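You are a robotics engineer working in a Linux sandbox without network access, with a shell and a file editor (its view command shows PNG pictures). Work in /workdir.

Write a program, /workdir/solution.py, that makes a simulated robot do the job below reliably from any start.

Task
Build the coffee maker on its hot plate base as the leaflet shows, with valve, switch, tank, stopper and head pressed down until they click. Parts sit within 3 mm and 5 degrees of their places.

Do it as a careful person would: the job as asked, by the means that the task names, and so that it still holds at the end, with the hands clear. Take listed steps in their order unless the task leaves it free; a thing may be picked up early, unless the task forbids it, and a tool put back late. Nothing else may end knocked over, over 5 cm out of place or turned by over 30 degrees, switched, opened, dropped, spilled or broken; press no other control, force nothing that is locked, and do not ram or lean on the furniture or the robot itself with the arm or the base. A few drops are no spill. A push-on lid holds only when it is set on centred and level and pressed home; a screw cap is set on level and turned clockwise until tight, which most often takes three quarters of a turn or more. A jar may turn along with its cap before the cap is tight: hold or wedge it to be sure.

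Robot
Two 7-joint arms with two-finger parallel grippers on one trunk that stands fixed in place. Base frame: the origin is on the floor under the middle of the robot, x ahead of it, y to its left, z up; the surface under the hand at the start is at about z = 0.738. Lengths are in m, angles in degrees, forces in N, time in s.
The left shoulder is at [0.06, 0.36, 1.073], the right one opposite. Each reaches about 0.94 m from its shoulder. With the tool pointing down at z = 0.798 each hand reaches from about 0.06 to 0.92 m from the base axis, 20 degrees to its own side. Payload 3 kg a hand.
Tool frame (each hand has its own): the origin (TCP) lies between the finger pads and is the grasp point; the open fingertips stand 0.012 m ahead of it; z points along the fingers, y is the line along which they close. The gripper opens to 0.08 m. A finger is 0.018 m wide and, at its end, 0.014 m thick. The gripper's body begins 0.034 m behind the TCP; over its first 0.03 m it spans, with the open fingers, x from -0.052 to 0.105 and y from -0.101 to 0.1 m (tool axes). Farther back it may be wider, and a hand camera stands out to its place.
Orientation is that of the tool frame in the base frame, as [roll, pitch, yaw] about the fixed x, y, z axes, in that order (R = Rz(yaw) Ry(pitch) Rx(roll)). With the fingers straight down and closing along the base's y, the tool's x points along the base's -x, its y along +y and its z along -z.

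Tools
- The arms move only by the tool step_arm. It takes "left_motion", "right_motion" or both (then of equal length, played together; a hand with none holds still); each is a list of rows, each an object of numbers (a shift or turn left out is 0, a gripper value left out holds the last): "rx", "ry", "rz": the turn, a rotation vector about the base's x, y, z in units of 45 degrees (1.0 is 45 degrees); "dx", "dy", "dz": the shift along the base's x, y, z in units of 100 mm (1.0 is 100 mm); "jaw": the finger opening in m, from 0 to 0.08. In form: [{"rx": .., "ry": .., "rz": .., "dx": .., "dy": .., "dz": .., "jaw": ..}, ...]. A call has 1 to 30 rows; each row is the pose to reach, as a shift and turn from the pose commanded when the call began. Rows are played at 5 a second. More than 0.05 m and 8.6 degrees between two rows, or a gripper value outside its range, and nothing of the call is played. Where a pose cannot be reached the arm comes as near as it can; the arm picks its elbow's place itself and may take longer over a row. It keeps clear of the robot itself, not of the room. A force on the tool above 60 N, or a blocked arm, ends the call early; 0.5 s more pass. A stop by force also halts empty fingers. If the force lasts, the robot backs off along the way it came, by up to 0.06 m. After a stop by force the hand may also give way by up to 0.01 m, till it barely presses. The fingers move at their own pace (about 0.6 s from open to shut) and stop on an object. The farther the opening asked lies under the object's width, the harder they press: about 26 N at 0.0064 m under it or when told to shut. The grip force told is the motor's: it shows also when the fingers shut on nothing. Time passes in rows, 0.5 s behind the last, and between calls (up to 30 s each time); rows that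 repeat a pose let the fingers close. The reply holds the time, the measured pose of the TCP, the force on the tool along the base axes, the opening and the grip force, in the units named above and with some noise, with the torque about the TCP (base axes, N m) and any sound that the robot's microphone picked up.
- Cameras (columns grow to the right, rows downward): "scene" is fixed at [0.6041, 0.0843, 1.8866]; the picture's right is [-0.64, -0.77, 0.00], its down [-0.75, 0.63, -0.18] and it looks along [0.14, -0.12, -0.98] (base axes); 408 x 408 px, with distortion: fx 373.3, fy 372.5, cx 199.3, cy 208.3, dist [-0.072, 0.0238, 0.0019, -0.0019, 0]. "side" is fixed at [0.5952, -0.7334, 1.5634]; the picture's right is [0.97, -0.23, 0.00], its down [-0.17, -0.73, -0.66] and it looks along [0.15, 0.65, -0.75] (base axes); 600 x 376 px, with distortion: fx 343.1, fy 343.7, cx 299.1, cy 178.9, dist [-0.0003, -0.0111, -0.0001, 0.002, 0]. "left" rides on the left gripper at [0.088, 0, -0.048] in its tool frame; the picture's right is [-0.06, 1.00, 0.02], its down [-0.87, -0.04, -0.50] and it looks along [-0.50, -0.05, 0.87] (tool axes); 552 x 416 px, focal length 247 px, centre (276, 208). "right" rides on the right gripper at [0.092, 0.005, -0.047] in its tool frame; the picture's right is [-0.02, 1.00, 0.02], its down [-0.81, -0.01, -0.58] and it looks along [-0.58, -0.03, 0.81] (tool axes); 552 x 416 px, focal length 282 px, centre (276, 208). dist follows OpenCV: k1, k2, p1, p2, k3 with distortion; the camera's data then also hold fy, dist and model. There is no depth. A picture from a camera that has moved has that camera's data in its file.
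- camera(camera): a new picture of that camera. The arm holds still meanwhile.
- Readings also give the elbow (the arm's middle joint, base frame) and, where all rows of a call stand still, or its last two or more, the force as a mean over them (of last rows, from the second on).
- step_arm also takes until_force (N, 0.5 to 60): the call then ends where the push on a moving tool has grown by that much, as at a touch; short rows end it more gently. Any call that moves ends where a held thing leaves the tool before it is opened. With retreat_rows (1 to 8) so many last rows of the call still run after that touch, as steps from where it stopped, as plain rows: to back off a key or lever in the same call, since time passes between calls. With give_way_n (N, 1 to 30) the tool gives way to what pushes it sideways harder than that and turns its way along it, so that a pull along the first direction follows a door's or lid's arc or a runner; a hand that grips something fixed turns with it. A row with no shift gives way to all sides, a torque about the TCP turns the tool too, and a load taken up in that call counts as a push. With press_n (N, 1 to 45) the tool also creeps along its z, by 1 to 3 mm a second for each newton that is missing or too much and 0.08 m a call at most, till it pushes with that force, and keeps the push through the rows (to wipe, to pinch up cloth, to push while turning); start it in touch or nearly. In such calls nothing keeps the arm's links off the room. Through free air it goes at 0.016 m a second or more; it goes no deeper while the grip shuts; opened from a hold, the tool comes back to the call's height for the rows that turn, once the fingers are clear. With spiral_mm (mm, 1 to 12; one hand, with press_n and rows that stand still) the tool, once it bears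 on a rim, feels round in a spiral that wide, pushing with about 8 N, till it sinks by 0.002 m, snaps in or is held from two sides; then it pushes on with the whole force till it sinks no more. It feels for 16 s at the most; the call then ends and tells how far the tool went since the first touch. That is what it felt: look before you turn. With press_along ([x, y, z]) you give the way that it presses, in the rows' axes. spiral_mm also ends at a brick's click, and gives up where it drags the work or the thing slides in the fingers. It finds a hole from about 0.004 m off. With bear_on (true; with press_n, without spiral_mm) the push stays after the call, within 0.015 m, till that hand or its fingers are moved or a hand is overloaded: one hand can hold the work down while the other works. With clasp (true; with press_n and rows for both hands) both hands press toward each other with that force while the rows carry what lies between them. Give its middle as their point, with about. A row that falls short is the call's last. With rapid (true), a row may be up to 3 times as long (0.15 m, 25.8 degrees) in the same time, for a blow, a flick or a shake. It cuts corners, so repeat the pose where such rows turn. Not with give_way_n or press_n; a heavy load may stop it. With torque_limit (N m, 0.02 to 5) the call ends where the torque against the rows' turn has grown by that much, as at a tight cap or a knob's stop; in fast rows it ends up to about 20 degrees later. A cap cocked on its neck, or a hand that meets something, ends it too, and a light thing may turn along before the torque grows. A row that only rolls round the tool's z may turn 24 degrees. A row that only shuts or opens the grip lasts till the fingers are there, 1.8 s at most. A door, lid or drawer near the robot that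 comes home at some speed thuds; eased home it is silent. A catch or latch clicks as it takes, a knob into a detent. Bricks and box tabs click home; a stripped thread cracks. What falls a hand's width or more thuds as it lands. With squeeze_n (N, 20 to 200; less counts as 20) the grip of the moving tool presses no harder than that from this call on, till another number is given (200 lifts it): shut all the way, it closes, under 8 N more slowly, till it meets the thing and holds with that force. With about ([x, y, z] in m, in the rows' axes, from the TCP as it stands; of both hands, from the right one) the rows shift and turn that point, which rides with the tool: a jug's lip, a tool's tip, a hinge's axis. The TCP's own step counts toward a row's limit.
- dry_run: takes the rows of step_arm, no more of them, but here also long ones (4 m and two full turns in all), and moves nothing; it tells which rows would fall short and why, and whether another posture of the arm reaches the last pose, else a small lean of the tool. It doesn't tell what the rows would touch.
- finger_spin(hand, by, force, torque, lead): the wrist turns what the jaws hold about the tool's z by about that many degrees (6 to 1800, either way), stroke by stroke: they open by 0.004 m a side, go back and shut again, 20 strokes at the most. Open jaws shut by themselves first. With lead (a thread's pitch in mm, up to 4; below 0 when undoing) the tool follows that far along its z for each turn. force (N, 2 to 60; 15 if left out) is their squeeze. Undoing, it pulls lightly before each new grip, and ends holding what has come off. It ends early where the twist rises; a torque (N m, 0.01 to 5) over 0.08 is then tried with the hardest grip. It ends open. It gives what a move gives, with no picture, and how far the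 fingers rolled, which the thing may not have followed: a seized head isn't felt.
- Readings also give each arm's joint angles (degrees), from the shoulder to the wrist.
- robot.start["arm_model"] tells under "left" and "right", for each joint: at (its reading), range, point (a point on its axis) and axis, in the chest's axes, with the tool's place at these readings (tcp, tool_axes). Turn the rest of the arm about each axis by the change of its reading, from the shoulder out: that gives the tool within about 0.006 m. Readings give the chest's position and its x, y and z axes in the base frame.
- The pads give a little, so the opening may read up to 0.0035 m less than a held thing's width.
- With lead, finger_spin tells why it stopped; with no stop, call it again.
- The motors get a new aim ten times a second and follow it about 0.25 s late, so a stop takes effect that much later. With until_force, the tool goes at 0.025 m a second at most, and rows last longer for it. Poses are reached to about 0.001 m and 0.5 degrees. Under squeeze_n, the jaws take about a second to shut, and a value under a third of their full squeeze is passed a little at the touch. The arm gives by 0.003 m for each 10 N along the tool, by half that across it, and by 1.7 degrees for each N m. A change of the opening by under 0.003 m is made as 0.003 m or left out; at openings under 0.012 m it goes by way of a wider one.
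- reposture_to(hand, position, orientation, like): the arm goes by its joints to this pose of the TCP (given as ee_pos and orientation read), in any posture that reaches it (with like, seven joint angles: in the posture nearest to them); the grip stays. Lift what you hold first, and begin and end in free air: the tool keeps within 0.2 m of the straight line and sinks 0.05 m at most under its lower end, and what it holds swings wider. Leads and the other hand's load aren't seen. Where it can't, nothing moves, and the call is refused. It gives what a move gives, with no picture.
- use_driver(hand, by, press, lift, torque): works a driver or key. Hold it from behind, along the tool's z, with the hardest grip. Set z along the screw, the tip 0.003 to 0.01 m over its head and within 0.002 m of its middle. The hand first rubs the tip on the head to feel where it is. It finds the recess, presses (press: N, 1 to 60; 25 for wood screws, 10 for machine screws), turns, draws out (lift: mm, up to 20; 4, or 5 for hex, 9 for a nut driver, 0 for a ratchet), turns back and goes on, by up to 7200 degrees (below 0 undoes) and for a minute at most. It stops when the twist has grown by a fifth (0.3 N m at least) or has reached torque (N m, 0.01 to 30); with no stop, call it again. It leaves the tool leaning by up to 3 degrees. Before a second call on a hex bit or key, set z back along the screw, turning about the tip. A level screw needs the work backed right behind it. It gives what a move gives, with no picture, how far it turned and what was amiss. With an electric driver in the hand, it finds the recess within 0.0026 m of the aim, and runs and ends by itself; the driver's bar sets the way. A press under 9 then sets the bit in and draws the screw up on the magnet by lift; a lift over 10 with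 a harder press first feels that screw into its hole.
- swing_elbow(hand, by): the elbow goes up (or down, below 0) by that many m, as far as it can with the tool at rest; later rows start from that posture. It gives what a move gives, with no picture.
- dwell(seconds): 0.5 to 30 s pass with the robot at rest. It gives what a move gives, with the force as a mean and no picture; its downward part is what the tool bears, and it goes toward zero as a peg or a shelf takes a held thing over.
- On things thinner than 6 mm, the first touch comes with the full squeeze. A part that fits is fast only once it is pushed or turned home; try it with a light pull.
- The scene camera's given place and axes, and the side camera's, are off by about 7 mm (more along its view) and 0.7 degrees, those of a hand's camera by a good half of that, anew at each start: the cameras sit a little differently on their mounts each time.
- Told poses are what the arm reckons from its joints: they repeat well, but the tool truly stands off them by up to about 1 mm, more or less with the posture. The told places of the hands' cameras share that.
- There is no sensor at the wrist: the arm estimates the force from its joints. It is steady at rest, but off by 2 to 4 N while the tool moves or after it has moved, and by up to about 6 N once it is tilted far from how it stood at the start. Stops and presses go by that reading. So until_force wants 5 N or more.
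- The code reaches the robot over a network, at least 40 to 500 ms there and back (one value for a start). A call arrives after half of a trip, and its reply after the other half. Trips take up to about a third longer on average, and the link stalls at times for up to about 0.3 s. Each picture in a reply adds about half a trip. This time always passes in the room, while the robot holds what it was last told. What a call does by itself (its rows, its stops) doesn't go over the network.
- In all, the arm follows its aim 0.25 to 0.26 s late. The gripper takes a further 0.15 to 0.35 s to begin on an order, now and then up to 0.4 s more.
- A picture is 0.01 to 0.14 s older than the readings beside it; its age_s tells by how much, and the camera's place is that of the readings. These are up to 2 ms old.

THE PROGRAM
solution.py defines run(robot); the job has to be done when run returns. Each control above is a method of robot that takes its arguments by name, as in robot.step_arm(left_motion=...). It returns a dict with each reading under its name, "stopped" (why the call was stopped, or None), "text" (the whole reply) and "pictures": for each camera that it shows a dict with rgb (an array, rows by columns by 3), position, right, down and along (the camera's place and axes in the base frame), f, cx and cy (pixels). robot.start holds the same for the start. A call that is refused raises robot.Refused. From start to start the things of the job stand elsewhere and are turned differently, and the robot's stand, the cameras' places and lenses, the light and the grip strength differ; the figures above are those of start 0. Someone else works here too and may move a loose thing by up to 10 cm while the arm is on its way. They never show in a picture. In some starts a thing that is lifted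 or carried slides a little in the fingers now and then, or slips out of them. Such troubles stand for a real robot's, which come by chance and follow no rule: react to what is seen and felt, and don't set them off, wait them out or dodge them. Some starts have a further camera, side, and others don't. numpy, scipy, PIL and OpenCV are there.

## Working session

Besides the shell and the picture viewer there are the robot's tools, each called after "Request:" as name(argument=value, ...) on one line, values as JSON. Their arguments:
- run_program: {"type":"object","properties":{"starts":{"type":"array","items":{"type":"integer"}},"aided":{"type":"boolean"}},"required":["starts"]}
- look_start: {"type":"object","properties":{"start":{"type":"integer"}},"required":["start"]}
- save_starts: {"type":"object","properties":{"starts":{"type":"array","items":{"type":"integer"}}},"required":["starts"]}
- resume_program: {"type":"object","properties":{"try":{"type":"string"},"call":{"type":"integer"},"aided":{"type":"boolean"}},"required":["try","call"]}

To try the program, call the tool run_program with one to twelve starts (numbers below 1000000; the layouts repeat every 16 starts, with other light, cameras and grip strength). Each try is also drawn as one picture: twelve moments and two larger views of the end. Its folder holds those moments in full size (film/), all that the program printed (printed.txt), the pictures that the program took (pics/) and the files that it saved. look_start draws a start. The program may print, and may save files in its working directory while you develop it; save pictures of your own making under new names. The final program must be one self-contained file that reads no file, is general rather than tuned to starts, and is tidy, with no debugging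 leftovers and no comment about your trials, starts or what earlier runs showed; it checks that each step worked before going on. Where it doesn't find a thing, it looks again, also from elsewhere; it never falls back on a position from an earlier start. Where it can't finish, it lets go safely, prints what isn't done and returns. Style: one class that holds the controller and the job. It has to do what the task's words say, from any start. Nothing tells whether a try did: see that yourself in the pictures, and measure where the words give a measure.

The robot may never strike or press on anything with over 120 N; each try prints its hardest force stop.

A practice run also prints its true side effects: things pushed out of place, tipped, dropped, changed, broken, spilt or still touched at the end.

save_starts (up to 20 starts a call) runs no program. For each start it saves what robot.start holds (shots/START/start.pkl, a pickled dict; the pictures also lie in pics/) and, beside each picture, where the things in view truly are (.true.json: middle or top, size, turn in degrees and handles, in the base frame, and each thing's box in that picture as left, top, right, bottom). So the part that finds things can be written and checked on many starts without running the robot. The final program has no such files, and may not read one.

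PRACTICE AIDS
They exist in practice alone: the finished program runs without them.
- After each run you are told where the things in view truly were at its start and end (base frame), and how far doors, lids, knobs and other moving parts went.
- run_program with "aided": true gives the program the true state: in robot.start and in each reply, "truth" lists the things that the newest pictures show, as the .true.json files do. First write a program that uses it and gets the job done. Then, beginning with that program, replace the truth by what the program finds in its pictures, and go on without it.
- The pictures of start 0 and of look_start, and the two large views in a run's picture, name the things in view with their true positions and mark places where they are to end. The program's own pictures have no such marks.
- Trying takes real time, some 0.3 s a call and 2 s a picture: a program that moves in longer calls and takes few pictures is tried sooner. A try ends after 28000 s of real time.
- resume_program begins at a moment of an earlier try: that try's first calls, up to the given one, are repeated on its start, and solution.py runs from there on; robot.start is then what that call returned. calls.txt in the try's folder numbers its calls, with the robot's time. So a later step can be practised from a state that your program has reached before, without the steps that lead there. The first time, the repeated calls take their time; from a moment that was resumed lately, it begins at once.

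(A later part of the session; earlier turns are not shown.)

```bash
cd /workdir; cat > tl.py <<'E'
import json,glob,pickle,numpy as np
def truth(s):
    d={}
    for f in glob.glob(f'/workdir/shots/{s}/pics/*.true.json'):
        for t in json.load(open(f))['things']:
            d[t['name']]=t
    return d
def start(s): return pickle.load(open(f'/workdir/shots/{s}/start.pkl','rb'))
E
python3 -c "
from tl import *
names=list(truth(0))
for n in names:
    print(n)
    for s in range(16):
        t=truth(s).get(n)
        print('  ',s,t and (t['centre'],t['size'],t['yaw'],t['tilt'],t['foot_top_z'],[k for k in t if k not in('name','centre','size','yaw','tilt','foot_top_z','box')]))
for s in range(16):
    st=start(s); print(s,set(truth(s))-set(names),{k:(v['rgb'].shape[:2],v['f'],v.get('model')) for k,v in st['pictures'].items()}, st['left_ee_pos'],st['right_ee_pos'],st['chest position'])
"; python3 -c "help('modules')" 2>/dev/null | tr -s ' \n' ' '
```

```text
hot plate base
   0 ([0.697, -0.018, 0.758], [0.203, 0.141, 0.038], -119.0, 0, [0.738, 0.777], [])
   1 ([0.701, 0.149, 0.76], [0.207, 0.144, 0.039], -69.0, 0, [0.74, 0.78], [])
   2 ([0.697, 0.011, 0.752], [0.201, 0.14, 0.038], -54.0, 0, [0.733, 0.771], [])
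   3 ([0.691, -0.07, 0.757], [0.203, 0.141, 0.039], -103.0, 0, [0.738, 0.776], [])
   4 ([0.728, 0.038, 0.768], [0.201, 0.14, 0.038], -78.0, 0, [0.749, 0.787], [])
   5 ([0.71, 0.087, 0.754], [0.212, 0.147, 0.04], -104.0, 0, [0.733, 0.774], [])
   6 ([0.682, 0.007, 0.758], [0.209, 0.145, 0.04], -96.0, 0, [0.739, 0.778], [])
   7 ([0.72, 0.078, 0.752], [0.207, 0.144, 0.039], -95.0, 0, [0.733, 0.772], [])
   8 ([0.7, 0.089, 0.764], [0.213, 0.148, 0.041], -89.0, 0, [0.744, 0.785], [])
   9 ([0.652, 0.119, 0.756], [0.205, 0.142, 0.039], -75.0, 0, [0.736, 0.775], [])
   10 ([0.651, 0.054, 0.755], [0.211, 0.147, 0.04], -90.0, 0, [0.735, 0.775], [])
   11 ([0.742, 0.035, 0.762], [0.215, 0.149, 0.041], -80.0, 0, [0.742, 0.783], [])
   12 ([0.748, 0.018, 0.752], [0.216, 0.15, 0.041], -102.0, 0, [0.732, 0.773], [])
   13 ([0.698, 0.102, 0.756], [0.206, 0.143, 0.039], -103.0, 0, [0.736, 0.776], [])
   14 ([0.658, 0.182, 0.753], [0.213, 0.148, 0.04], -74.0, 0, [0.732, 0.773], [])
   15 ([0.738, -0.037, 0.76], [0.204, 0.142, 0.039], -68.0, 0, [0.74, 0.779], [])
riser tube
   0 ([0.888, -0.022, 0.838], [0.009, 0.009, 0.194], -94.0, 0, [0.741, 0.935], [])
   1 ([0.877, 0.175, 0.842], [0.01, 0.01, 0.198], -82.0, 0, [0.743, 0.941], [])
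   2 ([0.884, -0.007, 0.832], [0.009, 0.009, 0.192], -92.0, 0, [0.736, 0.928], [])
   3 ([0.87, -0.08, 0.838], [0.009, 0.009, 0.194], -97.0, 0, [0.741, 0.934], [])
   4 ([0.895, 0.034, 0.847], [0.009, 0.009, 0.192], -91.0, 0, [0.751, 0.943], [])
   5 ([0.862, 0.109, 0.838], [0.01, 0.01, 0.202], -85.0, 0, [0.736, 0.939], [])
   6 ([0.867, 0.001, 0.841], [0.01, 0.01, 0.199], -91.0, 0, [0.741, 0.941], [])
   7 ([0.865, 0.077, 0.835], [0.01, 0.01, 0.198], -87.0, 0, [0.736, 0.933], [])
   8 ([0.862, 0.117, 0.849], [0.01, 0.01, 0.204], -85.0, 0, [0.747, 0.951], [])
   9 ([0.859, 0.14, 0.837], [0.009, 0.009, 0.196], -82.0, 0, [0.739, 0.935], [])
   10 ([0.857, 0.046, 0.839], [0.01, 0.01, 0.201], -89.0, 0, [0.738, 0.94], [])
   11 ([0.871, 0.014, 0.847], [0.01, 0.01, 0.205], -92.0, 0, [0.745, 0.95], [])
   12 ([0.88, 0.04, 0.838], [0.01, 0.01, 0.206], -89.0, 0, [0.735, 0.941], [])
   13 ([0.849, 0.106, 0.838], [0.01, 0.01, 0.197], -84.0, 0, [0.739, 0.936], [])
   14 ([0.842, 0.238, 0.837], [0.01, 0.01, 0.204], -77.0, 0, [0.735, 0.939], [])
   15 ([0.892, -0.026, 0.841], [0.009, 0.009, 0.195], -94.0, 0, [0.743, 0.938], [])
steel jug
   0 ([0.799, -0.245, 0.783], [0.123, 0.085, 0.089], -102.0, 0, [0.738, 0.828], [])
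   1 ([0.801, -0.027, 0.786], [0.126, 0.086, 0.091], -68.0, 0, [0.74, 0.831], [])
   2 ([0.891, -0.137, 0.777], [0.122, 0.084, 0.089], -79.0, 0, [0.733, 0.822], [])
   3 ([0.743, -0.285, 0.783], [0.123, 0.085, 0.089], -98.0, 0, [0.738, 0.827], [])
   4 ([0.791, -0.192, 0.793], [0.122, 0.084, 0.088], -88.0, 0, [0.749, 0.837], [])
   5 ([0.857, -0.06, 0.78], [0.129, 0.088, 0.093], -90.0, 0, [0.733, 0.827], [])
   6 ([0.638, -0.368, 0.784], [0.127, 0.087, 0.092], 73.0, 0, [0.738, 0.83], [])
   7 ([0.812, -0.32, 0.778], [0.126, 0.086, 0.091], 169.0, 0, [0.733, 0.824], [])
   8 ([0.795, -0.136, 0.791], [0.129, 0.089, 0.094], -102.0, 0, [0.744, 0.838], [])
   9 ([0.789, -0.099, 0.781], [0.124, 0.085, 0.09], -67.0, 0, [0.736, 0.826], [])
   10 ([0.776, -0.159, 0.782], [0.128, 0.088, 0.093], -79.0, 0, [0.735, 0.828], [])
   11 ([0.808, -0.172, 0.789], [0.13, 0.09, 0.095], -113.0, 0, [0.742, 0.836], [])
   12 ([0.811, -0.203, 0.779], [0.131, 0.09, 0.095], -94.0, 0, [0.732, 0.827], [])
   13 ([0.821, -0.3, 0.782], [0.125, 0.086, 0.091], -9.0, 0, [0.736, 0.827], [])
   14 ([0.841, 0.008, 0.779], [0.129, 0.089, 0.094], -52.0, 0, [0.732, 0.826], [])
   15 ([0.787, -0.232, 0.785], [0.124, 0.085, 0.09], -93.0, 0, [0.74, 0.83], [])
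filter cone
   0 ([0.679, -0.442, 0.766], [0.1, 0.1, 0.054], -107.0, 0, [0.738, 0.793], [])
   1 ([0.817, -0.235, 0.768], [0.102, 0.102, 0.056], -110.0, 0, [0.74, 0.796], [])
   2 ([0.843, -0.333, 0.76], [0.099, 0.099, 0.054], -124.0, 0, [0.733, 0.787], [])
   3 ([0.763, -0.432, 0.765], [0.1, 0.1, 0.054], -103.0, 0, [0.738, 0.792], [])
   4 ([0.777, -0.382, 0.776], [0.099, 0.099, 0.054], -71.0, 0, [0.749, 0.803], [])
   5 ([0.825, -0.278, 0.762], [0.104, 0.104, 0.057], -62.0, 0, [0.733, 0.79], [])
   6 ([0.827, -0.184, 0.767], [0.102, 0.102, 0.056], -84.0, 0, [0.738, 0.795], [])
   7 ([0.646, -0.327, 0.761], [0.102, 0.102, 0.056], -74.0, 0, [0.733, 0.788], [])
   8 ([0.904, -0.251, 0.773], [0.105, 0.105, 0.057], -122.0, 0, [0.744, 0.801], [])
   9 ([0.782, -0.248, 0.764], [0.101, 0.101, 0.055], -48.0, 0, [0.736, 0.791], [])
   10 ([0.761, -0.333, 0.764], [0.104, 0.104, 0.057], -75.0, 0, [0.735, 0.792], [])
   11 ([0.588, -0.397, 0.771], [0.106, 0.106, 0.058], -115.0, 0, [0.742, 0.8], [])
   12 ([0.783, -0.335, 0.761], [0.106, 0.106, 0.058], -95.0, 0, [0.732, 0.79], [])
   13 ([0.767, -0.114, 0.764], [0.101, 0.101, 0.055], -70.0, 0, [0.736, 0.792], [])
   14 ([0.827, -0.153, 0.761], [0.105, 0.105, 0.057], -63.0, 0, [0.733, 0.79], [])
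   15 ([0.734, -0.427, 0.768], [0.1, 0.1, 0.055], -88.0, 0, [0.74, 0.795], [])
mesh filter
   0 ([0.793, -0.402, 0.764], [0.078, 0.078, 0.051], -62.0, 0, [0.738, 0.789], [])
   1 ([0.697, -0.259, 0.766], [0.08, 0.08, 0.052], -92.0, 0, [0.74, 0.792], [])
   2 ([0.688, -0.413, 0.758], [0.078, 0.078, 0.05], -117.0, 0, [0.733, 0.783], [])
   3 ([0.605, -0.449, 0.763], [0.078, 0.078, 0.051], -113.0, 0, [0.738, 0.789], [])
   4 ([0.613, -0.316, 0.774], [0.077, 0.077, 0.05], -79.0, 0, [0.749, 0.799], [])
   5 ([0.702, -0.329, 0.76], [0.082, 0.082, 0.053], -111.0, 0, [0.733, 0.786], [])
   6 ([0.767, -0.366, 0.765], [0.08, 0.08, 0.052], -88.0, 0, [0.738, 0.791], [])
   7 ([0.854, -0.143, 0.759], [0.08, 0.08, 0.052], -53.0, 0, [0.733, 0.785], [])
   8 ([0.686, -0.323, 0.771], [0.082, 0.082, 0.053], -65.0, 0, [0.744, 0.797], [])
   9 ([0.667, -0.274, 0.762], [0.079, 0.079, 0.051], -68.0, 0, [0.736, 0.788], [])
   10 ([0.619, -0.365, 0.762], [0.081, 0.081, 0.053], -122.0, 0, [0.735, 0.788], [])
   11 ([0.771, -0.354, 0.769], [0.083, 0.083, 0.054], -109.0, 0, [0.742, 0.796], [])
   12 ([0.644, -0.38, 0.759], [0.083, 0.083, 0.054], -66.0, 0, [0.732, 0.786], [])
   13 ([0.632, -0.321, 0.762], [0.079, 0.079, 0.052], -108.0, 0, [0.736, 0.788], [])
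   14 ([0.687, -0.197, 0.759], [0.082, 0.082, 0.053], -97.0, 0, [0.732, 0.786], [])
   15 ([0.602, -0.372, 0.766], [0.079, 0.079, 0.051], -102.0, 0, [0.74, 0.791], [])
spray arm
   0 ([0.595, -0.197, 0.746], [0.124, 0.026, 0.015], -93.0, 0, [0.738, 0.753], [])
   1 ([0.624, -0.059, 0.748], [0.127, 0.027, 0.015], -78.0, 0, [0.74, 0.755], [])
   2 ([0.599, -0.225, 0.74], [0.123, 0.026, 0.014], -98.0, 0, [0.733, 0.748], [])
   3 ([0.556, -0.296, 0.745], [0.124, 0.026, 0.015], -95.0, 0, [0.738, 0.752], [])
   4 ([0.61, -0.121, 0.756], [0.123, 0.026, 0.014], -92.0, 0, [0.749, 0.763], [])
   5 ([0.602, -0.144, 0.741], [0.13, 0.027, 0.015], -88.0, 0, [0.733, 0.749], [])
   6 ([0.599, -0.207, 0.746], [0.128, 0.027, 0.015], -98.0, 0, [0.738, 0.753], [])
   7 ([0.615, -0.134, 0.74], [0.127, 0.027, 0.015], -111.0, 0, [0.733, 0.748], [])
   8 ([0.607, -0.131, 0.752], [0.13, 0.028, 0.015], -93.0, 0, [0.744, 0.759], [])
   9 ([0.609, -0.122, 0.744], [0.125, 0.027, 0.015], -83.0, 0, [0.736, 0.751], [])
   10 ([0.578, -0.161, 0.743], [0.129, 0.027, 0.015], -96.0, 0, [0.735, 0.75], [])
   11 ([0.588, -0.121, 0.75], [0.131, 0.028, 0.015], -89.0, 0, [0.742, 0.757], [])
   12 ([0.594, -0.218, 0.74], [0.132, 0.028, 0.015], -83.0, 0, [0.732, 0.747], [])
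   13 ([0.59, -0.127, 0.744], [0.126, 0.027, 0.015], -85.0, 0, [0.736, 0.751], [])
   14 ([0.645, -0.037, 0.74], [0.13, 0.028, 0.015], -101.0, 0, [0.732, 0.748], [])
   15 ([0.607, -0.218, 0.748], [0.125, 0.026, 0.015], -104.0, 0, [0.74, 0.755], [])
top cover
   0 ([0.684, 0.353, 0.751], [0.191, 0.12, 0.025], -107.0, 0, [0.738, 0.764], [])
   1 ([0.618, 0.512, 0.753], [0.195, 0.123, 0.026], -56.0, 0, [0.74, 0.766], [])
   2 ([0.665, 0.365, 0.746], [0.189, 0.119, 0.025], -96.0, 0, [0.733, 0.758], [])
   3 ([0.703, 0.303, 0.751], [0.191, 0.12, 0.025], -107.0, 0, [0.738, 0.763], [])
   4 ([0.731, 0.392, 0.761], [0.189, 0.119, 0.025], -94.0, 0, [0.749, 0.774], [])
   5 ([0.603, 0.486, 0.747], [0.199, 0.126, 0.026], -69.0, 0, [0.733, 0.76], [])
   6 ([0.695, 0.386, 0.752], [0.196, 0.124, 0.026], -80.0, 0, [0.739, 0.765], [])
   7 ([0.627, 0.435, 0.746], [0.195, 0.123, 0.026], -61.0, 0, [0.733, 0.759], [])
   8 ([0.589, 0.45, 0.757], [0.201, 0.127, 0.027], -87.0, 0, [0.744, 0.771], [])
   9 ([0.597, 0.47, 0.749], [0.193, 0.121, 0.026], -92.0, 0, [0.736, 0.762], [])
   10 ([0.638, 0.444, 0.748], [0.198, 0.125, 0.026], -92.0, 0, [0.735, 0.762], [])
   11 ([0.664, 0.398, 0.755], [0.202, 0.127, 0.027], -86.0, 0, [0.742, 0.769], [])
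   12 ([0.722, 0.46, 0.745], [0.203, 0.128, 0.027], -87.0, 0, [0.732, 0.759], [])
   13 ([0.599, 0.434, 0.749], [0.194, 0.122, 0.026], -81.0, 0, [0.737, 0.762], [])
   14 ([0.546, 0.558, 0.746], [0.2, 0.126, 0.027], -94.0, 0, [0.733, 0.759], [])
   15 ([0.73, 0.404, 0.753], [0.192, 0.121, 0.026], -90.0, 0, [0.74, 0.766], [])
inlet valve
   0 ([0.646, 0.185, 0.757], [0.014, 0.014, 0.032], -94.0, 0, [0.741, 0.773], [])
   1 ([0.597, 0.327, 0.759], [0.014, 0.014, 0.033], -82.0, 0, [0.743, 0.776], [])
   2 ([0.635, 0.19, 0.752], [0.014, 0.014, 0.032], -92.0, 0, [0.736, 0.768], [])
   3 ([0.64, 0.139, 0.757], [0.014, 0.014, 0.032], -97.0, 0, [0.741, 0.773], [])
   4 ([0.642, 0.227, 0.767], [0.014, 0.014, 0.032], -91.0, 0, [0.751, 0.783], [])
   5 ([0.59, 0.274, 0.753], [0.015, 0.015, 0.033], -85.0, 0, [0.736, 0.77], [])
   6 ([0.614, 0.194, 0.758], [0.015, 0.015, 0.033], -91.0, 0, [0.741, 0.774], [])
   7 ([0.599, 0.251, 0.752], [0.014, 0.014, 0.033], -87.0, 0, [0.736, 0.768], [])
   8 ([0.592, 0.285, 0.764], [0.015, 0.015, 0.034], -85.0, 0, [0.747, 0.781], [])
   9 ([0.579, 0.291, 0.755], [0.014, 0.014, 0.032], -82.0, 0, [0.739, 0.771], [])
   10 ([0.599, 0.231, 0.755], [0.015, 0.015, 0.033], -89.0, 0, [0.738, 0.771], [])
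   11 ([0.623, 0.213, 0.762], [0.015, 0.015, 0.034], -92.0, 0, [0.745, 0.779], [])
   12 ([0.624, 0.228, 0.752], [0.015, 0.015, 0.034], -90.0, 0, [0.735, 0.769], [])
   13 ([0.576, 0.269, 0.756], [0.014, 0.014, 0.032], -84.0, 0, [0.739, 0.772], [])
   14 ([0.551, 0.364, 0.752], [0.015, 0.015, 0.034], -77.0, 0, [0.735, 0.769], [])
   15 ([0.65, 0.18, 0.759], [0.014, 0.014, 0.032], -94.0, 0, [0.743, 0.775], [])
rocker switch
   0 ([0.741, -0.187, 0.752], [0.023, 0.017, 0.027], -115.0, 0, [0.738, 0.766], [])
   1 ([0.696, -0.015, 0.754], [0.023, 0.017, 0.028], -73.0, 0, [0.74, 0.768], [])
   2 ([0.787, -0.193, 0.747], [0.022, 0.017, 0.027], -109.0, 0, [0.733, 0.76], [])
   3 ([0.681, -0.232, 0.752], [0.023, 0.017, 0.027], -130.0, 0, [0.738, 0.765], [])
   4 ([0.728, -0.136, 0.762], [0.022, 0.017, 0.027], -53.0, 0, [0.749, 0.776], [])
   5 ([0.684, -0.048, 0.748], [0.024, 0.018, 0.028], -48.0, 0, [0.733, 0.762], [])
   6 ([0.699, -0.159, 0.753], [0.023, 0.017, 0.028], -127.0, 0, [0.738, 0.767], [])
   7 ([0.582, 0.008, 0.747], [0.023, 0.017, 0.028], -76.0, 0, [0.733, 0.761], [])
   8 ([0.702, -0.095, 0.758], [0.024, 0.018, 0.029], -70.0, 0, [0.744, 0.773], [])
   9 ([0.731, 0.005, 0.75], [0.023, 0.017, 0.028], -83.0, 0, [0.736, 0.764], [])
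   10 ([0.625, -0.11, 0.749], [0.023, 0.018, 0.028], -105.0, 0, [0.735, 0.764], [])
   11 ([0.717, -0.11, 0.756], [0.024, 0.018, 0.029], -79.0, 0, [0.742, 0.771], [])
   12 ([0.605, 0.009, 0.746], [0.024, 0.018, 0.029], -89.0, 0, [0.732, 0.761], [])
   13 ([0.643, -0.086, 0.75], [0.023, 0.017, 0.028], -87.0, 0, [0.736, 0.764], [])
   14 ([0.722, 0.054, 0.747], [0.024, 0.018, 0.029], -118.0, 0, [0.732, 0.761], [])
   15 ([0.619, -0.12, 0.754], [0.023, 0.017, 0.027], -77.0, 0, [0.74, 0.768], [])
water tank
   0 ([0.813, 0.187, 0.813], [0.062, 0.116, 0.15], -71.0, 0, [0.738, 0.889], [])
   1 ([0.756, 0.354, 0.817], [0.063, 0.119, 0.153], -77.0, 0, [0.74, 0.894], [])
   2 ([0.81, 0.18, 0.808], [0.062, 0.116, 0.149], -85.0, 0, [0.733, 0.882], [])
   3 ([0.795, 0.138, 0.813], [0.062, 0.116, 0.15], -111.0, 0, [0.738, 0.888], [])
   4 ([0.805, 0.243, 0.823], [0.061, 0.115, 0.149], -63.0, 0, [0.749, 0.898], [])
   5 ([0.771, 0.312, 0.812], [0.065, 0.122, 0.157], -98.0, 0, [0.733, 0.89], [])
   6 ([0.761, 0.169, 0.816], [0.064, 0.12, 0.155], -86.0, 0, [0.739, 0.893], [])
   7 ([0.724, 0.257, 0.81], [0.063, 0.119, 0.153], -89.0, 0, [0.733, 0.886], [])
   8 ([0.81, 0.279, 0.823], [0.065, 0.123, 0.158], -103.0, 0, [0.744, 0.902], [])
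   9 ([0.689, 0.293, 0.812], [0.063, 0.118, 0.152], -95.0, 0, [0.736, 0.888], [])
   10 ([0.746, 0.216, 0.813], [0.064, 0.121, 0.156], -84.0, 0, [0.735, 0.892], [])
   11 ([0.734, 0.223, 0.821], [0.066, 0.123, 0.159], -106.0, 0, [0.742, 0.901], [])
   12 ([0.81, 0.179, 0.812], [0.066, 0.124, 0.16], -96.0, 0, [0.732, 0.892], [])
   13 ([0.752, 0.26, 0.813], [0.063, 0.118, 0.153], -98.0, 0, [0.736, 0.889], [])
   14 ([0.685, 0.371, 0.811], [0.065, 0.122, 0.158], -76.0, 0, [0.733, 0.89], [])
   15 ([0.806, 0.146, 0.816], [0.062, 0.117, 0.151], -122.0, 0, [0.74, 0.892], [])
jug stopper
   0 ([0.67, -0.276, 0.749], [0.073, 0.073, 0.022], -114.0, 0, [0.738, 0.76], [])
   1 ([0.717, -0.13, 0.752], [0.075, 0.075, 0.023], -88.0, 0, [0.74, 0.763], [])
   2 ([0.699, -0.283, 0.744], [0.073, 0.073, 0.022], -83.0, 0, [0.733, 0.755], [])
   3 ([0.655, -0.312, 0.749], [0.073, 0.073, 0.022], -117.0, 0, [0.738, 0.76], [])
   4 ([0.691, -0.219, 0.76], [0.073, 0.073, 0.022], -88.0, 0, [0.749, 0.771], [])
   5 ([0.73, -0.153, 0.745], [0.077, 0.077, 0.023], -95.0, 0, [0.733, 0.756], [])
   6 ([0.711, -0.242, 0.75], [0.075, 0.075, 0.023], -119.0, 0, [0.738, 0.761], [])
   7 ([0.728, -0.187, 0.744], [0.075, 0.075, 0.023], -94.0, 0, [0.733, 0.755], [])
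   8 ([0.706, -0.174, 0.756], [0.077, 0.077, 0.023], -63.0, 0, [0.744, 0.767], [])
   9 ([0.711, -0.16, 0.747], [0.074, 0.074, 0.022], -85.0, 0, [0.736, 0.759], [])
   10 ([0.672, -0.2, 0.747], [0.076, 0.076, 0.023], -72.0, 0, [0.735, 0.758], [])
   11 ([0.677, -0.192, 0.753], [0.078, 0.078, 0.023], -78.0, 0, [0.742, 0.765], [])
   12 ([0.667, -0.251, 0.744], [0.078, 0.078, 0.023], -82.0, 0, [0.732, 0.755], [])
   13 ([0.663, -0.153, 0.748], [0.074, 0.074, 0.022], -72.0, 0, [0.736, 0.759], [])
   14 ([0.712, -0.047, 0.744], [0.077, 0.077, 0.023], -92.0, 0, [0.732, 0.756], [])
   15 ([0.689, -0.276, 0.751], [0.074, 0.074, 0.022], -116.0, 0, [0.74, 0.763], [])
brew head
   0 ([0.862, 0.366, 0.761], [0.191, 0.12, 0.045], -83.0, 0, [0.738, 0.783], [])
   1 ([0.828, 0.538, 0.763], [0.195, 0.123, 0.046], -90.0, 0, [0.74, 0.786], [])
   2 ([0.826, 0.363, 0.755], [0.189, 0.119, 0.045], -91.0, 0, [0.733, 0.778], [])
   3 ([0.932, 0.293, 0.76], [0.191, 0.12, 0.045], -59.0, 0, [0.738, 0.783], [])
   4 ([0.91, 0.407, 0.771], [0.189, 0.119, 0.045], -104.0, 0, [0.749, 0.793], [])
   5 ([0.819, 0.477, 0.757], [0.199, 0.126, 0.047], -84.0, 0, [0.733, 0.781], [])
   6 ([0.902, 0.381, 0.762], [0.196, 0.124, 0.046], -88.0, 0, [0.738, 0.785], [])
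   7 ([0.819, 0.474, 0.756], [0.195, 0.123, 0.046], -88.0, 0, [0.733, 0.779], [])
   8 ([0.799, 0.479, 0.768], [0.201, 0.127, 0.047], -109.0, 0, [0.744, 0.792], [])
   9 ([0.832, 0.498, 0.759], [0.193, 0.121, 0.046], -84.0, 0, [0.736, 0.782], [])
   10 ([0.806, 0.463, 0.759], [0.198, 0.125, 0.047], -90.0, 0, [0.735, 0.782], [])
   11 ([0.888, 0.368, 0.766], [0.202, 0.127, 0.048], -73.0, 0, [0.742, 0.79], [])
   12 ([0.909, 0.38, 0.756], [0.203, 0.128, 0.048], -97.0, 0, [0.732, 0.78], [])
   13 ([0.768, 0.478, 0.759], [0.194, 0.122, 0.046], -76.0, 0, [0.737, 0.782], [])
   14 ([0.799, 0.522, 0.756], [0.2, 0.126, 0.047], -77.0, 0, [0.732, 0.78], [])
   15 ([0.917, 0.325, 0.763], [0.192, 0.121, 0.045], -94.0, 0, [0.74, 0.786], [])
0 set() {'scene': ((408, 408), 373.3, 'radial'), 'right': ((416, 552), 282.2, None), 'left': ((416, 552), 247.0, None), 'side': ((376, 600), 343.1, 'radial')} [0.4675, 0.2462, 1.082] [0.5598, -0.2504, 1.0911] [-0.0, -0.0, 1.0732]
1 set() {'scene': ((408, 408), 365.0, 'radial'), 'right': ((416, 552), 239.8, None), 'left': ((416, 552), 261.2, None), 'side': ((376, 600), 505.0, 'radial')} [0.4701, 0.421, 1.0278] [0.6501, -0.1524, 1.0884] [-0.0001, -0.0, 1.0731]
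2 set() {'scene': ((408, 408), 346.3, 'radial'), 'right': ((416, 552), 244.3, None), 'left': ((416, 552), 297.9, None), 'side': ((376, 600), 500.0, 'radial')} [0.584, 0.2752, 1.0296] [0.5452, -0.2402, 1.0866] [-0.0001, -0.0002, 1.0731]
3 set() {'scene': ((408, 408), 292.2, 'radial'), 'right': ((416, 552), 289.8, None), 'left': ((416, 552), 240.4, None), 'side': ((376, 600), 495.1, 'radial')} [0.5775, 0.2322, 1.0916] [0.5684, -0.2419, 1.0681] [-0.0, 0.0001, 1.0727]
4 set() {'scene': ((408, 408), 487.2, 'radial'), 'right': ((416, 552), 269.9, None), 'left': ((416, 552), 266.5, None), 'side': ((376, 600), 371.5, 'radial')} [0.4723, 0.2302, 1.0184] [0.6133, -0.1957, 1.0707] [-0.0, -0.0001, 1.0728]
5 set() {'scene': ((408, 408), 364.7, 'radial'), 'right': ((416, 552), 289.1, None), 'left': ((416, 552), 292.3, None), 'side': ((376, 600), 495.1, 'radial')} [0.4562, 0.3128, 1.0628] [0.6661, -0.1168, 1.0597] [0.0001, -0.0, 1.0728]
6 set() {'scene': ((408, 408), 355.6, 'radial'), 'right': ((416, 552), 242.0, None), 'left': ((416, 552), 238.4, None), 'side': ((376, 600), 505.0, 'radial')} [0.5802, 0.3007, 1.0225] [0.6493, -0.2399, 1.0527] [0.0001, 0.0001, 1.0728]
7 set() {'scene': ((408, 408), 324.4, 'radial'), 'right': ((416, 552), 252.8, None), 'left': ((416, 552), 275.5, None), 'side': ((376, 600), 393.4, 'radial')} [0.5603, 0.3424, 1.0875] [0.5247, -0.1, 1.0296] [0.0, 0.0001, 1.0731]
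8 set() {'scene': ((408, 408), 334.6, 'radial'), 'right': ((416, 552), 292.1, None), 'left': ((416, 552), 266.6, None), 'side': ((376, 600), 446.2, 'radial')} [0.4605, 0.3249, 1.0941] [0.6126, -0.1511, 1.0039] [0.0, -0.0, 1.0728]
9 {'leaflet'} {'scene': ((408, 408), 361.8, 'radial'), 'right': ((416, 552), 282.2, None), 'left': ((416, 552), 244.0, None), 'side': ((376, 600), 437.1, 'radial')} [0.4626, 0.3609, 1.0324] [0.6693, -0.1434, 0.9847] [0.0001, 0.0001, 1.0731]
10 {'leaflet'} {'scene': ((408, 408), 329.7, 'radial'), 'right': ((416, 552), 262.1, None), 'left': ((416, 552), 244.6, None), 'side': ((376, 600), 495.1, 'radial')} [0.533, 0.2565, 1.0452] [0.6129, -0.237, 1.0079] [-0.0, -0.0, 1.073]
11 set() {'scene': ((408, 408), 383.4, 'radial'), 'right': ((416, 552), 253.8, None), 'left': ((416, 552), 262.2, None), 'side': ((376, 600), 473.0, 'radial')} [0.5789, 0.3548, 1.0199] [0.5724, -0.1744, 1.0044] [0.0001, 0.0001, 1.073]
12 set() {'scene': ((408, 408), 327.2, 'radial'), 'right': ((416, 552), 265.1, None), 'left': ((416, 552), 247.3, None), 'side': ((376, 600), 487.2, 'radial')} [0.5579, 0.2361, 1.0005] [0.4973, -0.1719, 1.0332] [-0.0002, -0.0, 1.0729]
13 set() {'scene': ((408, 408), 320.7, 'radial'), 'right': ((416, 552), 248.7, None), 'left': ((416, 552), 287.0, None), 'side': ((376, 600), 428.1, 'radial')} [0.43, 0.3558, 1.0608] [0.4078, -0.0477, 1.0788] [-0.0001, 0.0001, 1.0731]
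14 set() {'scene': ((408, 408), 343.8, 'radial'), 'right': ((416, 552), 291.2, None), 'left': ((416, 552), 265.8, None), 'side': ((376, 600), 354.4, 'radial')} [0.4184, 0.3064, 1.0878] [0.4826, -0.0482, 0.9974] [-0.0001, -0.0, 1.0727]
15 set() {'scene': ((408, 408), 366.3, 'radial'), 'right': ((416, 552), 240.2, None), 'left': ((416, 552), 287.4, None), 'side': ((376, 600), 465.6, 'radial')} [0.4912, 0.2173, 1.0832] [0.5386, -0.2424, 1.0954] [0.0, 0.0, 1.073]
 Please wait a moment while I gather a list of all available modules... OpenGL _statistics fileinput rlcompleter PIL _string fnmatch robot_link __future__ _strptime fractions runpy __hello__ _struct fsspec sched __phello__ _suggestions ftplib scipy _abc _symtable functools secrets _aix_support _sysconfig gc select _android_support _sysconfigdata__linux_x86_64-linux-gnu genericpath selectors _apple_support _testbuffer getopt shelve _ast _testcapi getpass shlex _asyncio _testclinic gettext shutil _bisect _testclinic_limited glfw signal _blake2 _testexternalinspection glob site _bz2 _testimportmultiple graphlib smtplib _codecs _testinternalcapi grp socket _codecs_cn _testlimitedcapi gzip socketserver _codecs_hk _testmultiphase hashlib sqlite3 _codecs_iso2022 _testsinglephase heapq sre_compile _codecs_jp _thread hmac sre_constants _codecs_kr _threading_local html sre_parse _codecs_tw _tokenize http ssl _collections _tracemalloc idlelib stat _collections_abc _typing imaplib statistics _colorize _uuid importlib string _compat_pickle _warnings importlib_resources stringprep _compression _weakref inspect struct _contextvars _weakrefset io subprocess _csv _xxtestfuzz ipaddress symtable _ctypes _zoneinfo itertools sys _ctypes_test abc json sysconfig _curses absl keyword syslog _curses_panel antigravity linecache tabnanny _datetime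 argparse locale tarfile _dbm array logging tempfile _decimal ast lzma termios _elementtree asyncio mailbox test _functools atexit marshal textwrap _gdbm base64 math this _hashlib bdb mimetypes threading _heapq binascii mmap time _imp bisect modulefinder timeit _interpchannels builtins mujoco tkinter _interpqueues bz2 multiprocessing tl _interpreters cProfile netrc token _io calendar ntpath tokenize _ios_support cmath nturl2path tomllib _json cmd numbers trace _locale code numpy traceback _lsprof codecs opcode tracemalloc _lzma codeop operator tty _markupbase collections optparse turtle _md5 colorsys os turtledemo _multibytecodec compileall pathlib types _multiprocessing concurrent pdb typing _opcode configparser pickle typing_extensions _opcode_metadata contextlib pickletools unicodedata _operator contextvars pkgutil unittest _osx_support copy platform urllib _pickle copyreg plistlib uuid _posixshmem csv poplib venv _posixsubprocess ctypes posix warnings _py_abc curses posixpath wave _pydatetime cv2 pprint weakref _pydecimal dataclasses profile webbrowser _pyio datetime pstats wsgiref _pylong dbm pty xml _pyrepl decimal pwd xmlrpc _queue difflib py_compile xxlimited _random dis pyclbr xxlimited_35 _sha1 doctest pydoc xxsubtype _sha2 email pydoc_data zipapp _sha3 encodings pyexpat zipfile _signal ensurepip queue zipimport _sitebuiltins enum quopri zipp _socket errno random zlib _sqlite3 etils re zoneinfo _sre faulthandler readline _ssl fcntl reprlib _stat filecmp resource Enter any module name to get more help. Or, type "modules spam" to search for modules whose name or summary contain the string "spam". 
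```

```bash
cd /workdir; python3 -c "
from tl import *
import cv2
ims=[cv2.resize(start(s)['pictures']['scene']['rgb'],(500,500)) for s in range(16)]
m=np.vstack([np.hstack(ims[i*4:i*4+4]) for i in range(4)])
cv2.imwrite('pics/m.png',m[:,:,::-1])
"
```

```text
(no output)
```

View /workdir/pics/m.png

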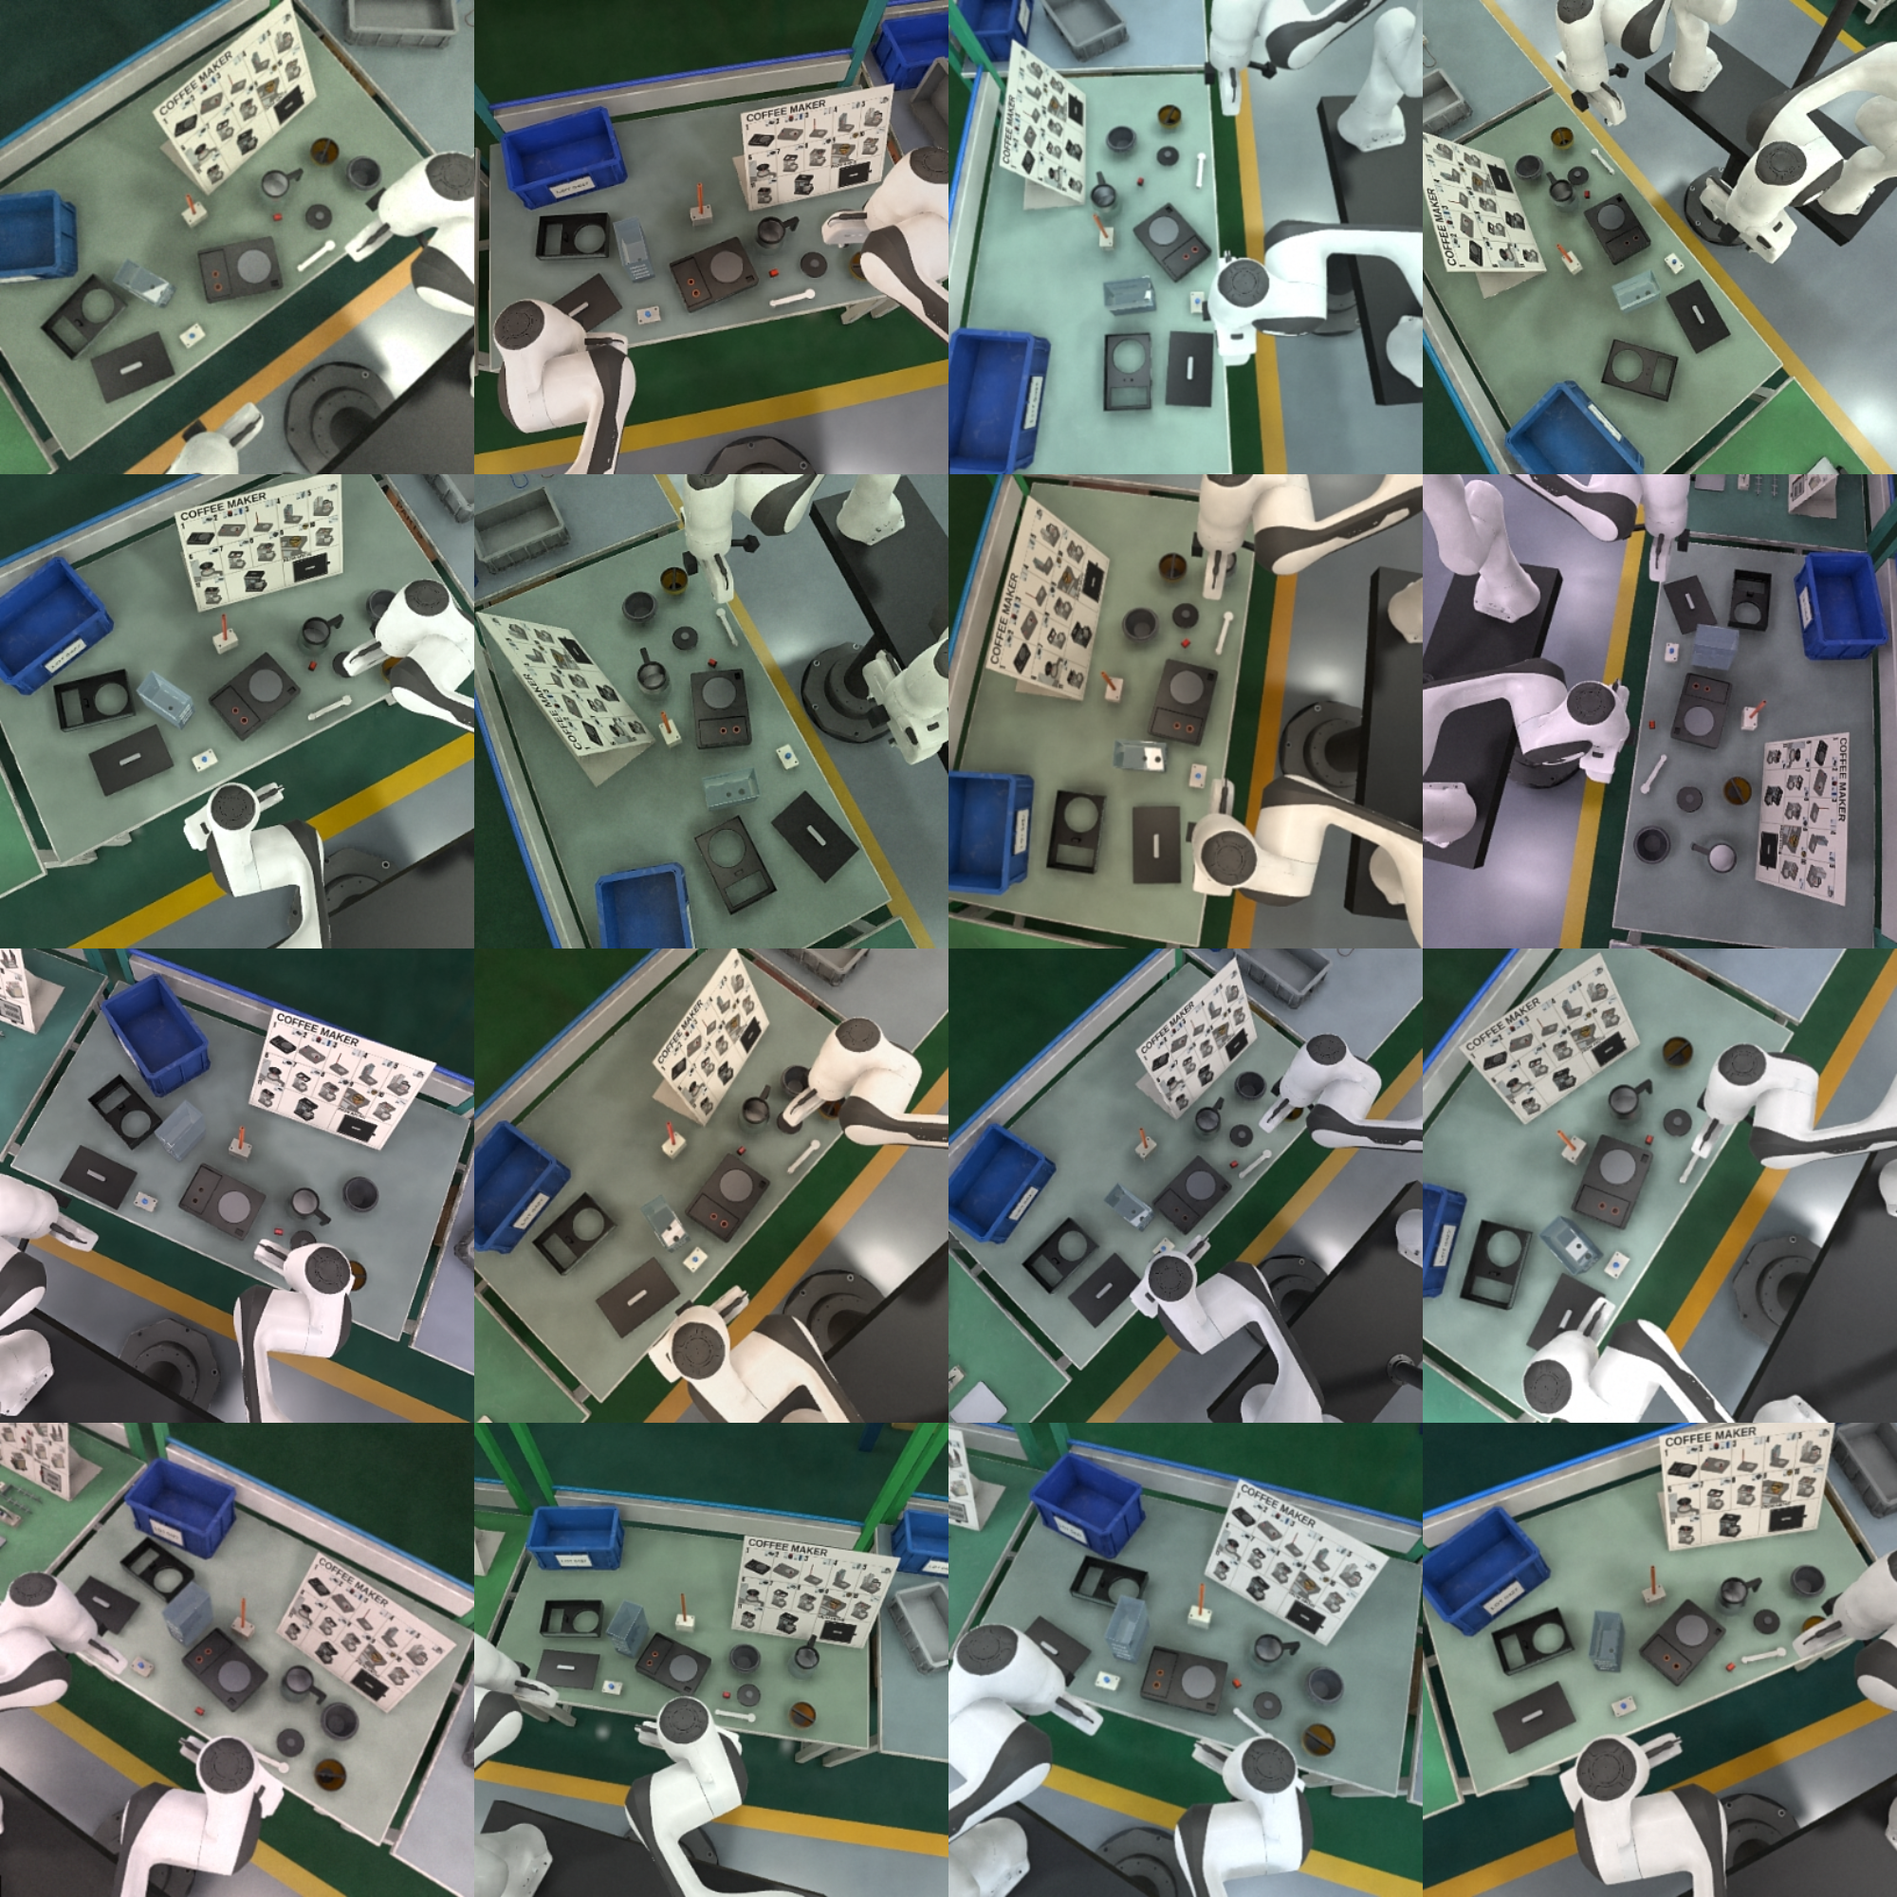

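```bash
cd /workdir; python3 -c "
from tl import *
print(truth(9)['leaflet'],truth(10)['leaflet'])
"
cat > explib.py <<'E'
import numpy as np, pickle
from scipy.spatial.transform import Rotation as Rot
DOWN=np.diag([-1.,1,-1])
def rz(d): return Rot.from_euler('z',d,degrees=True).as_matrix()
def ry(d): return Rot.from_euler('y',d,degrees=True).as_matrix()
def rx(d): return Rot.from_euler('x',d,degrees=True).as_matrix()
class X:
    def __init__(s,robot):
        s.r=robot; s.last=robot.start
        s.cmd={h:s.meas(h) for h in('left','right')}
        s.mount={}
        for h in s.cmd:
            p,R=s.cmd[h]; c=robot.start['pictures'][h]
            s.mount[h]=(R.T@(c['position']-p), R.T@np.array([c['right'],c['down'],c['along']]).T)
        s.truth={t['name']:t for t in robot.start.get('truth',[])}
        s.n=0
    def meas(s,h):
        return np.array(s.last[h+'_ee_pos']),Rot.from_euler('xyz',s.last[h+'_orientation'],degrees=True).as_matrix()
    def move(s,h,p,R=None,jaw=None,step=.04,rstep=8,hold=0,**kw):
        p=np.array(p,float)
        while True:
            p0,R0=s.cmd[h]
            if R is None:R=R0
            d=p-p0; rv=Rot.from_matrix(R@R0.T).as_rotvec(degrees=True)
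            n=max(1,int(np.ceil(max(np.linalg.norm(d)/step,np.linalg.norm(rv)/rstep))))
            m=min(n,30-hold); rows=[]
            for i in list(range(1,m+1))+[m]*hold:
                a=d*i/n*10;b=rv*i/n/45
                row=dict(dx=a[0],dy=a[1],dz=a[2],rx=b[0],ry=b[1],rz=b[2])
                if jaw is not None: row['jaw']=jaw
                rows.append({k:float(v) for k,v in row.items()})
            s.last=s.r.step_arm(**{h+'_motion':rows},**kw)
            s.cmd[h]=(p0+d*m/n,Rot.from_rotvec(rv*m/n,degrees=True).as_matrix()@R0)
            print('MOVE',h,np.round(s.cmd[h][0],4),kw,list(s.last.get('pictures',{})));print(s.last['text'])
            if s.last['stopped'] or np.linalg.norm(s.meas(h)[0]-s.cmd[h][0])>.005:
                s.cmd[h]=s.meas(h); return s.last
            if m==n: return s.last
    def view(s,h,target,dist,R):
        cp,cR=s.mount[h]
        pos=np.array(target)-dist*(R@cR[:,2])
        s.move(h,pos-R@cp,R)
        return s.shot(h)
    def shot(s,h):
        r=s.r.camera(camera=h)
        for t in r.get('truth',[]): s.truth[t['name']]=t
        return r
E
cat explib.py > solution.py; cat >> solution.py <<'E'
def run(robot):
    x=X(robot)
    print(x.truth)
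    t=x.truth['leaflet']; c=np.array(t['centre'])
    for dist in (.38,):
        x.view('right',c+[-.03,0,0.02],dist,ry(-10)@DOWN)
    for dy in (-.13,0,.13):
      for up in (-.06,.06):
        x.view('right',c+[-.03+up*.7,dy,0.02+up*.7],.24,rz(8)@ry(-10)@DOWN)
E
```

```text
{'name': 'leaflet', 'centre': [1.006, -0.116, 0.859], 'size': [0.389, 0.178, 0.246], 'yaw': -70.0, 'tilt': 0, 'foot_top_z': [0.736, 0.982], 'box': [0, 309, 115, 416]} {'name': 'leaflet', 'centre': [0.96, -0.297, 0.865], 'size': [0.41, 0.188, 0.259], 'yaw': -88.0, 'tilt': 0, 'foot_top_z': [0.735, 0.994], 'box': [0, 275, 118, 416]}
```

Request:
run_program(starts=[10], aided=true)

```text
start 10: the program ran to its end; ended at 16 s after 14 calls; force stops 0; side effects: none; picture: runs/002_start10/film.png
truly, at the start (base frame, m): hot plate base middle [0.651, 0.054, 0.755], turned -90.0 degrees; riser tube middle [0.857, 0.046, 0.839], turned -89.0 degrees; steel jug middle [0.776, -0.159, 0.782], turned -79.0 degrees; filter cone middle [0.761, -0.333, 0.764], turned -75.0 degrees; mesh filter middle [0.619, -0.365, 0.762], turned -122.0 degrees; spray arm middle [0.578, -0.161, 0.743], turned -96.0 degrees; top cover middle [0.638, 0.444, 0.748], turned -92.0 degrees; inlet valve middle [0.599, 0.231, 0.755], turned -89.0 degrees; rocker switch middle [0.625, -0.11, 0.749], turned -105.0 degrees; water tank middle [0.746, 0.216, 0.813], turned -84.0 degrees; jug stopper middle [0.672, -0.2, 0.747], turned -72.0 degrees; brew head middle [0.806, 0.463, 0.759], turned -90.0 degrees; leaflet middle [0.96, -0.297, 0.865], turned -88.0 degrees
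truly, at the end (base frame, m): hot plate base middle [0.651, 0.054, 0.755], turned -90.0 degrees; riser tube middle [0.857, 0.046, 0.839], turned -89.0 degrees; steel jug middle [0.776, -0.159, 0.782], turned -79.0 degrees; filter cone middle [0.761, -0.333, 0.764], turned -75.0 degrees; mesh filter middle [0.619, -0.365, 0.762], turned -122.0 degrees; spray arm middle [0.578, -0.161, 0.743], turned -96.0 degrees; top cover middle [0.638, 0.444, 0.748], turned -92.0 degrees; inlet valve middle [0.599, 0.231, 0.755], turned -89.0 degrees; rocker switch middle [0.625, -0.11, 0.749], turned -105.0 degrees; water tank middle [0.746, 0.216, 0.813], turned -84.0 degrees; jug stopper middle [0.672, -0.2, 0.747], turned -72.0 degrees; brew head middle [0.806, 0.463, 0.759], turned -90.0 degrees; leaflet middle [0.96, -0.297, 0.865], turned -88.0 degrees
dth: 0.0801
left_finger_force: 0.0
left_joint angles: [7.0, -9.1, 5.2, 133.1, 1.0, 56.0, 11.5]
left_elbow: [0.09, 0.349, 1.398]
right_ee_pos: [0.8793, -0.2872, 1.0512]
right_orientation: [179.8, 10.1, -171.9]
right_wrist_force: [-0.6, 0.3, 0.9]
right_wrist_torque: [0.14, -0.14, 0.09]
right_width: 0.0801
right_finger_force: 0.1
right_joint angles: [4.1, 61.0, 2.5, 28.5, -1.5, 80.4, -2.8]
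right_elbow: [0.3749, -0.3339, 1.1541]
right hand out of reach, approached as far as the arm can: row 3 (row 3: the arm is stretched; short by 0.008 m and 0.0 degrees)
right joints allow a turn about the tool's z of: [120.0, -210.0]
chest position: [-0.0001, 0.0001, 1.073]
chest axes: [[1.0, 0.0, 0.0001], [0.0, 1.0, -0.0001], [-0.0001, 0.0001, 1.0]]
MOVE right [ 0.8006 -0.1573  0.9716] {} []
time: 13.4
left_ee_pos: [0.5329, 0.2568, 1.0451]
left_orientation: [-180.0, 0.0, 180.0]
left_wrist_force: [0.5, 1.7, -0.4]
left_wrist_torque: [-0.28, 0.21, 0.02]
left_width: 0.0801
left_finger_force: 0.0
left_joint angles: [7.0, -9.1, 5.2, 133.0, 1.0, 56.0, 11.5]
left_elbow: [0.09, 0.349, 1.398]
right_ee_pos: [0.8004, -0.1572, 0.9712]
right_orientation: [-179.8, 9.9, -171.9]
right_wrist_force: [-1.4, 0.1, 1.9]
right_wrist_torque: [0.1, -0.28, -0.03]
right_width: 0.0801
right_finger_force: 0.1
right_joint angles: [13.4, 40.1, 3.0, 77.0, -4.2, 53.2, 9.7]
right_elbow: [0.3181, -0.2938, 1.2621]
right joints allow a turn about the tool's z of: [120.0, -240.0]
chest position: [-0.0001, 0.0001, 1.073]
chest axes: [[1.0, 0.0001, 0.0], [-0.0001, 1.0, -0.0001], [0.0, 0.0001, 1.0]]
MOVE right [ 0.8846 -0.1573  1.0556] {} []
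time: 15.7
left_ee_pos: [0.533, 0.2565, 1.0451]
left_orientation: [-180.0, 0.0, 180.0]
left_wrist_force: [-0.2, 0.5, -0.9]
left_wrist_torque: [-0.2, 0.07, -0.01]
left_width: 0.0801
left_finger_force: 0.2
left_joint angles: [7.0, -9.1, 5.3, 133.0, 1.0, 56.0, 11.5]
left_elbow: [0.09, 0.349, 1.398]
right_ee_pos: [0.8608, -0.158, 1.0319]
right_orientation: [-179.8, 9.9, -171.9]
right_wrist_force: [0.1, 0.2, 1.0]
right_wrist_torque: [-0.05, -0.09, 0.09]
right_width: 0.0801
right_finger_force: 0.1
right_joint angles: [13.7, 62.8, 2.6, 28.0, -3.6, 79.4, 7.0]
right_elbow: [0.3691, -0.2809, 1.144]
right hand out of reach, approached as far as the arm can: row 3 (row 3: the arm is stretched; short by 0.033 m and 0.0 degrees)
right joints allow a turn about the tool's z of: [110.0, -220.0]
chest position: [-0.0, -0.0, 1.073]
chest axes: [[1.0, 0.0, 0.0], [0.0, 1.0, 0.0], [0.0, 0.0, 1.0]]
```

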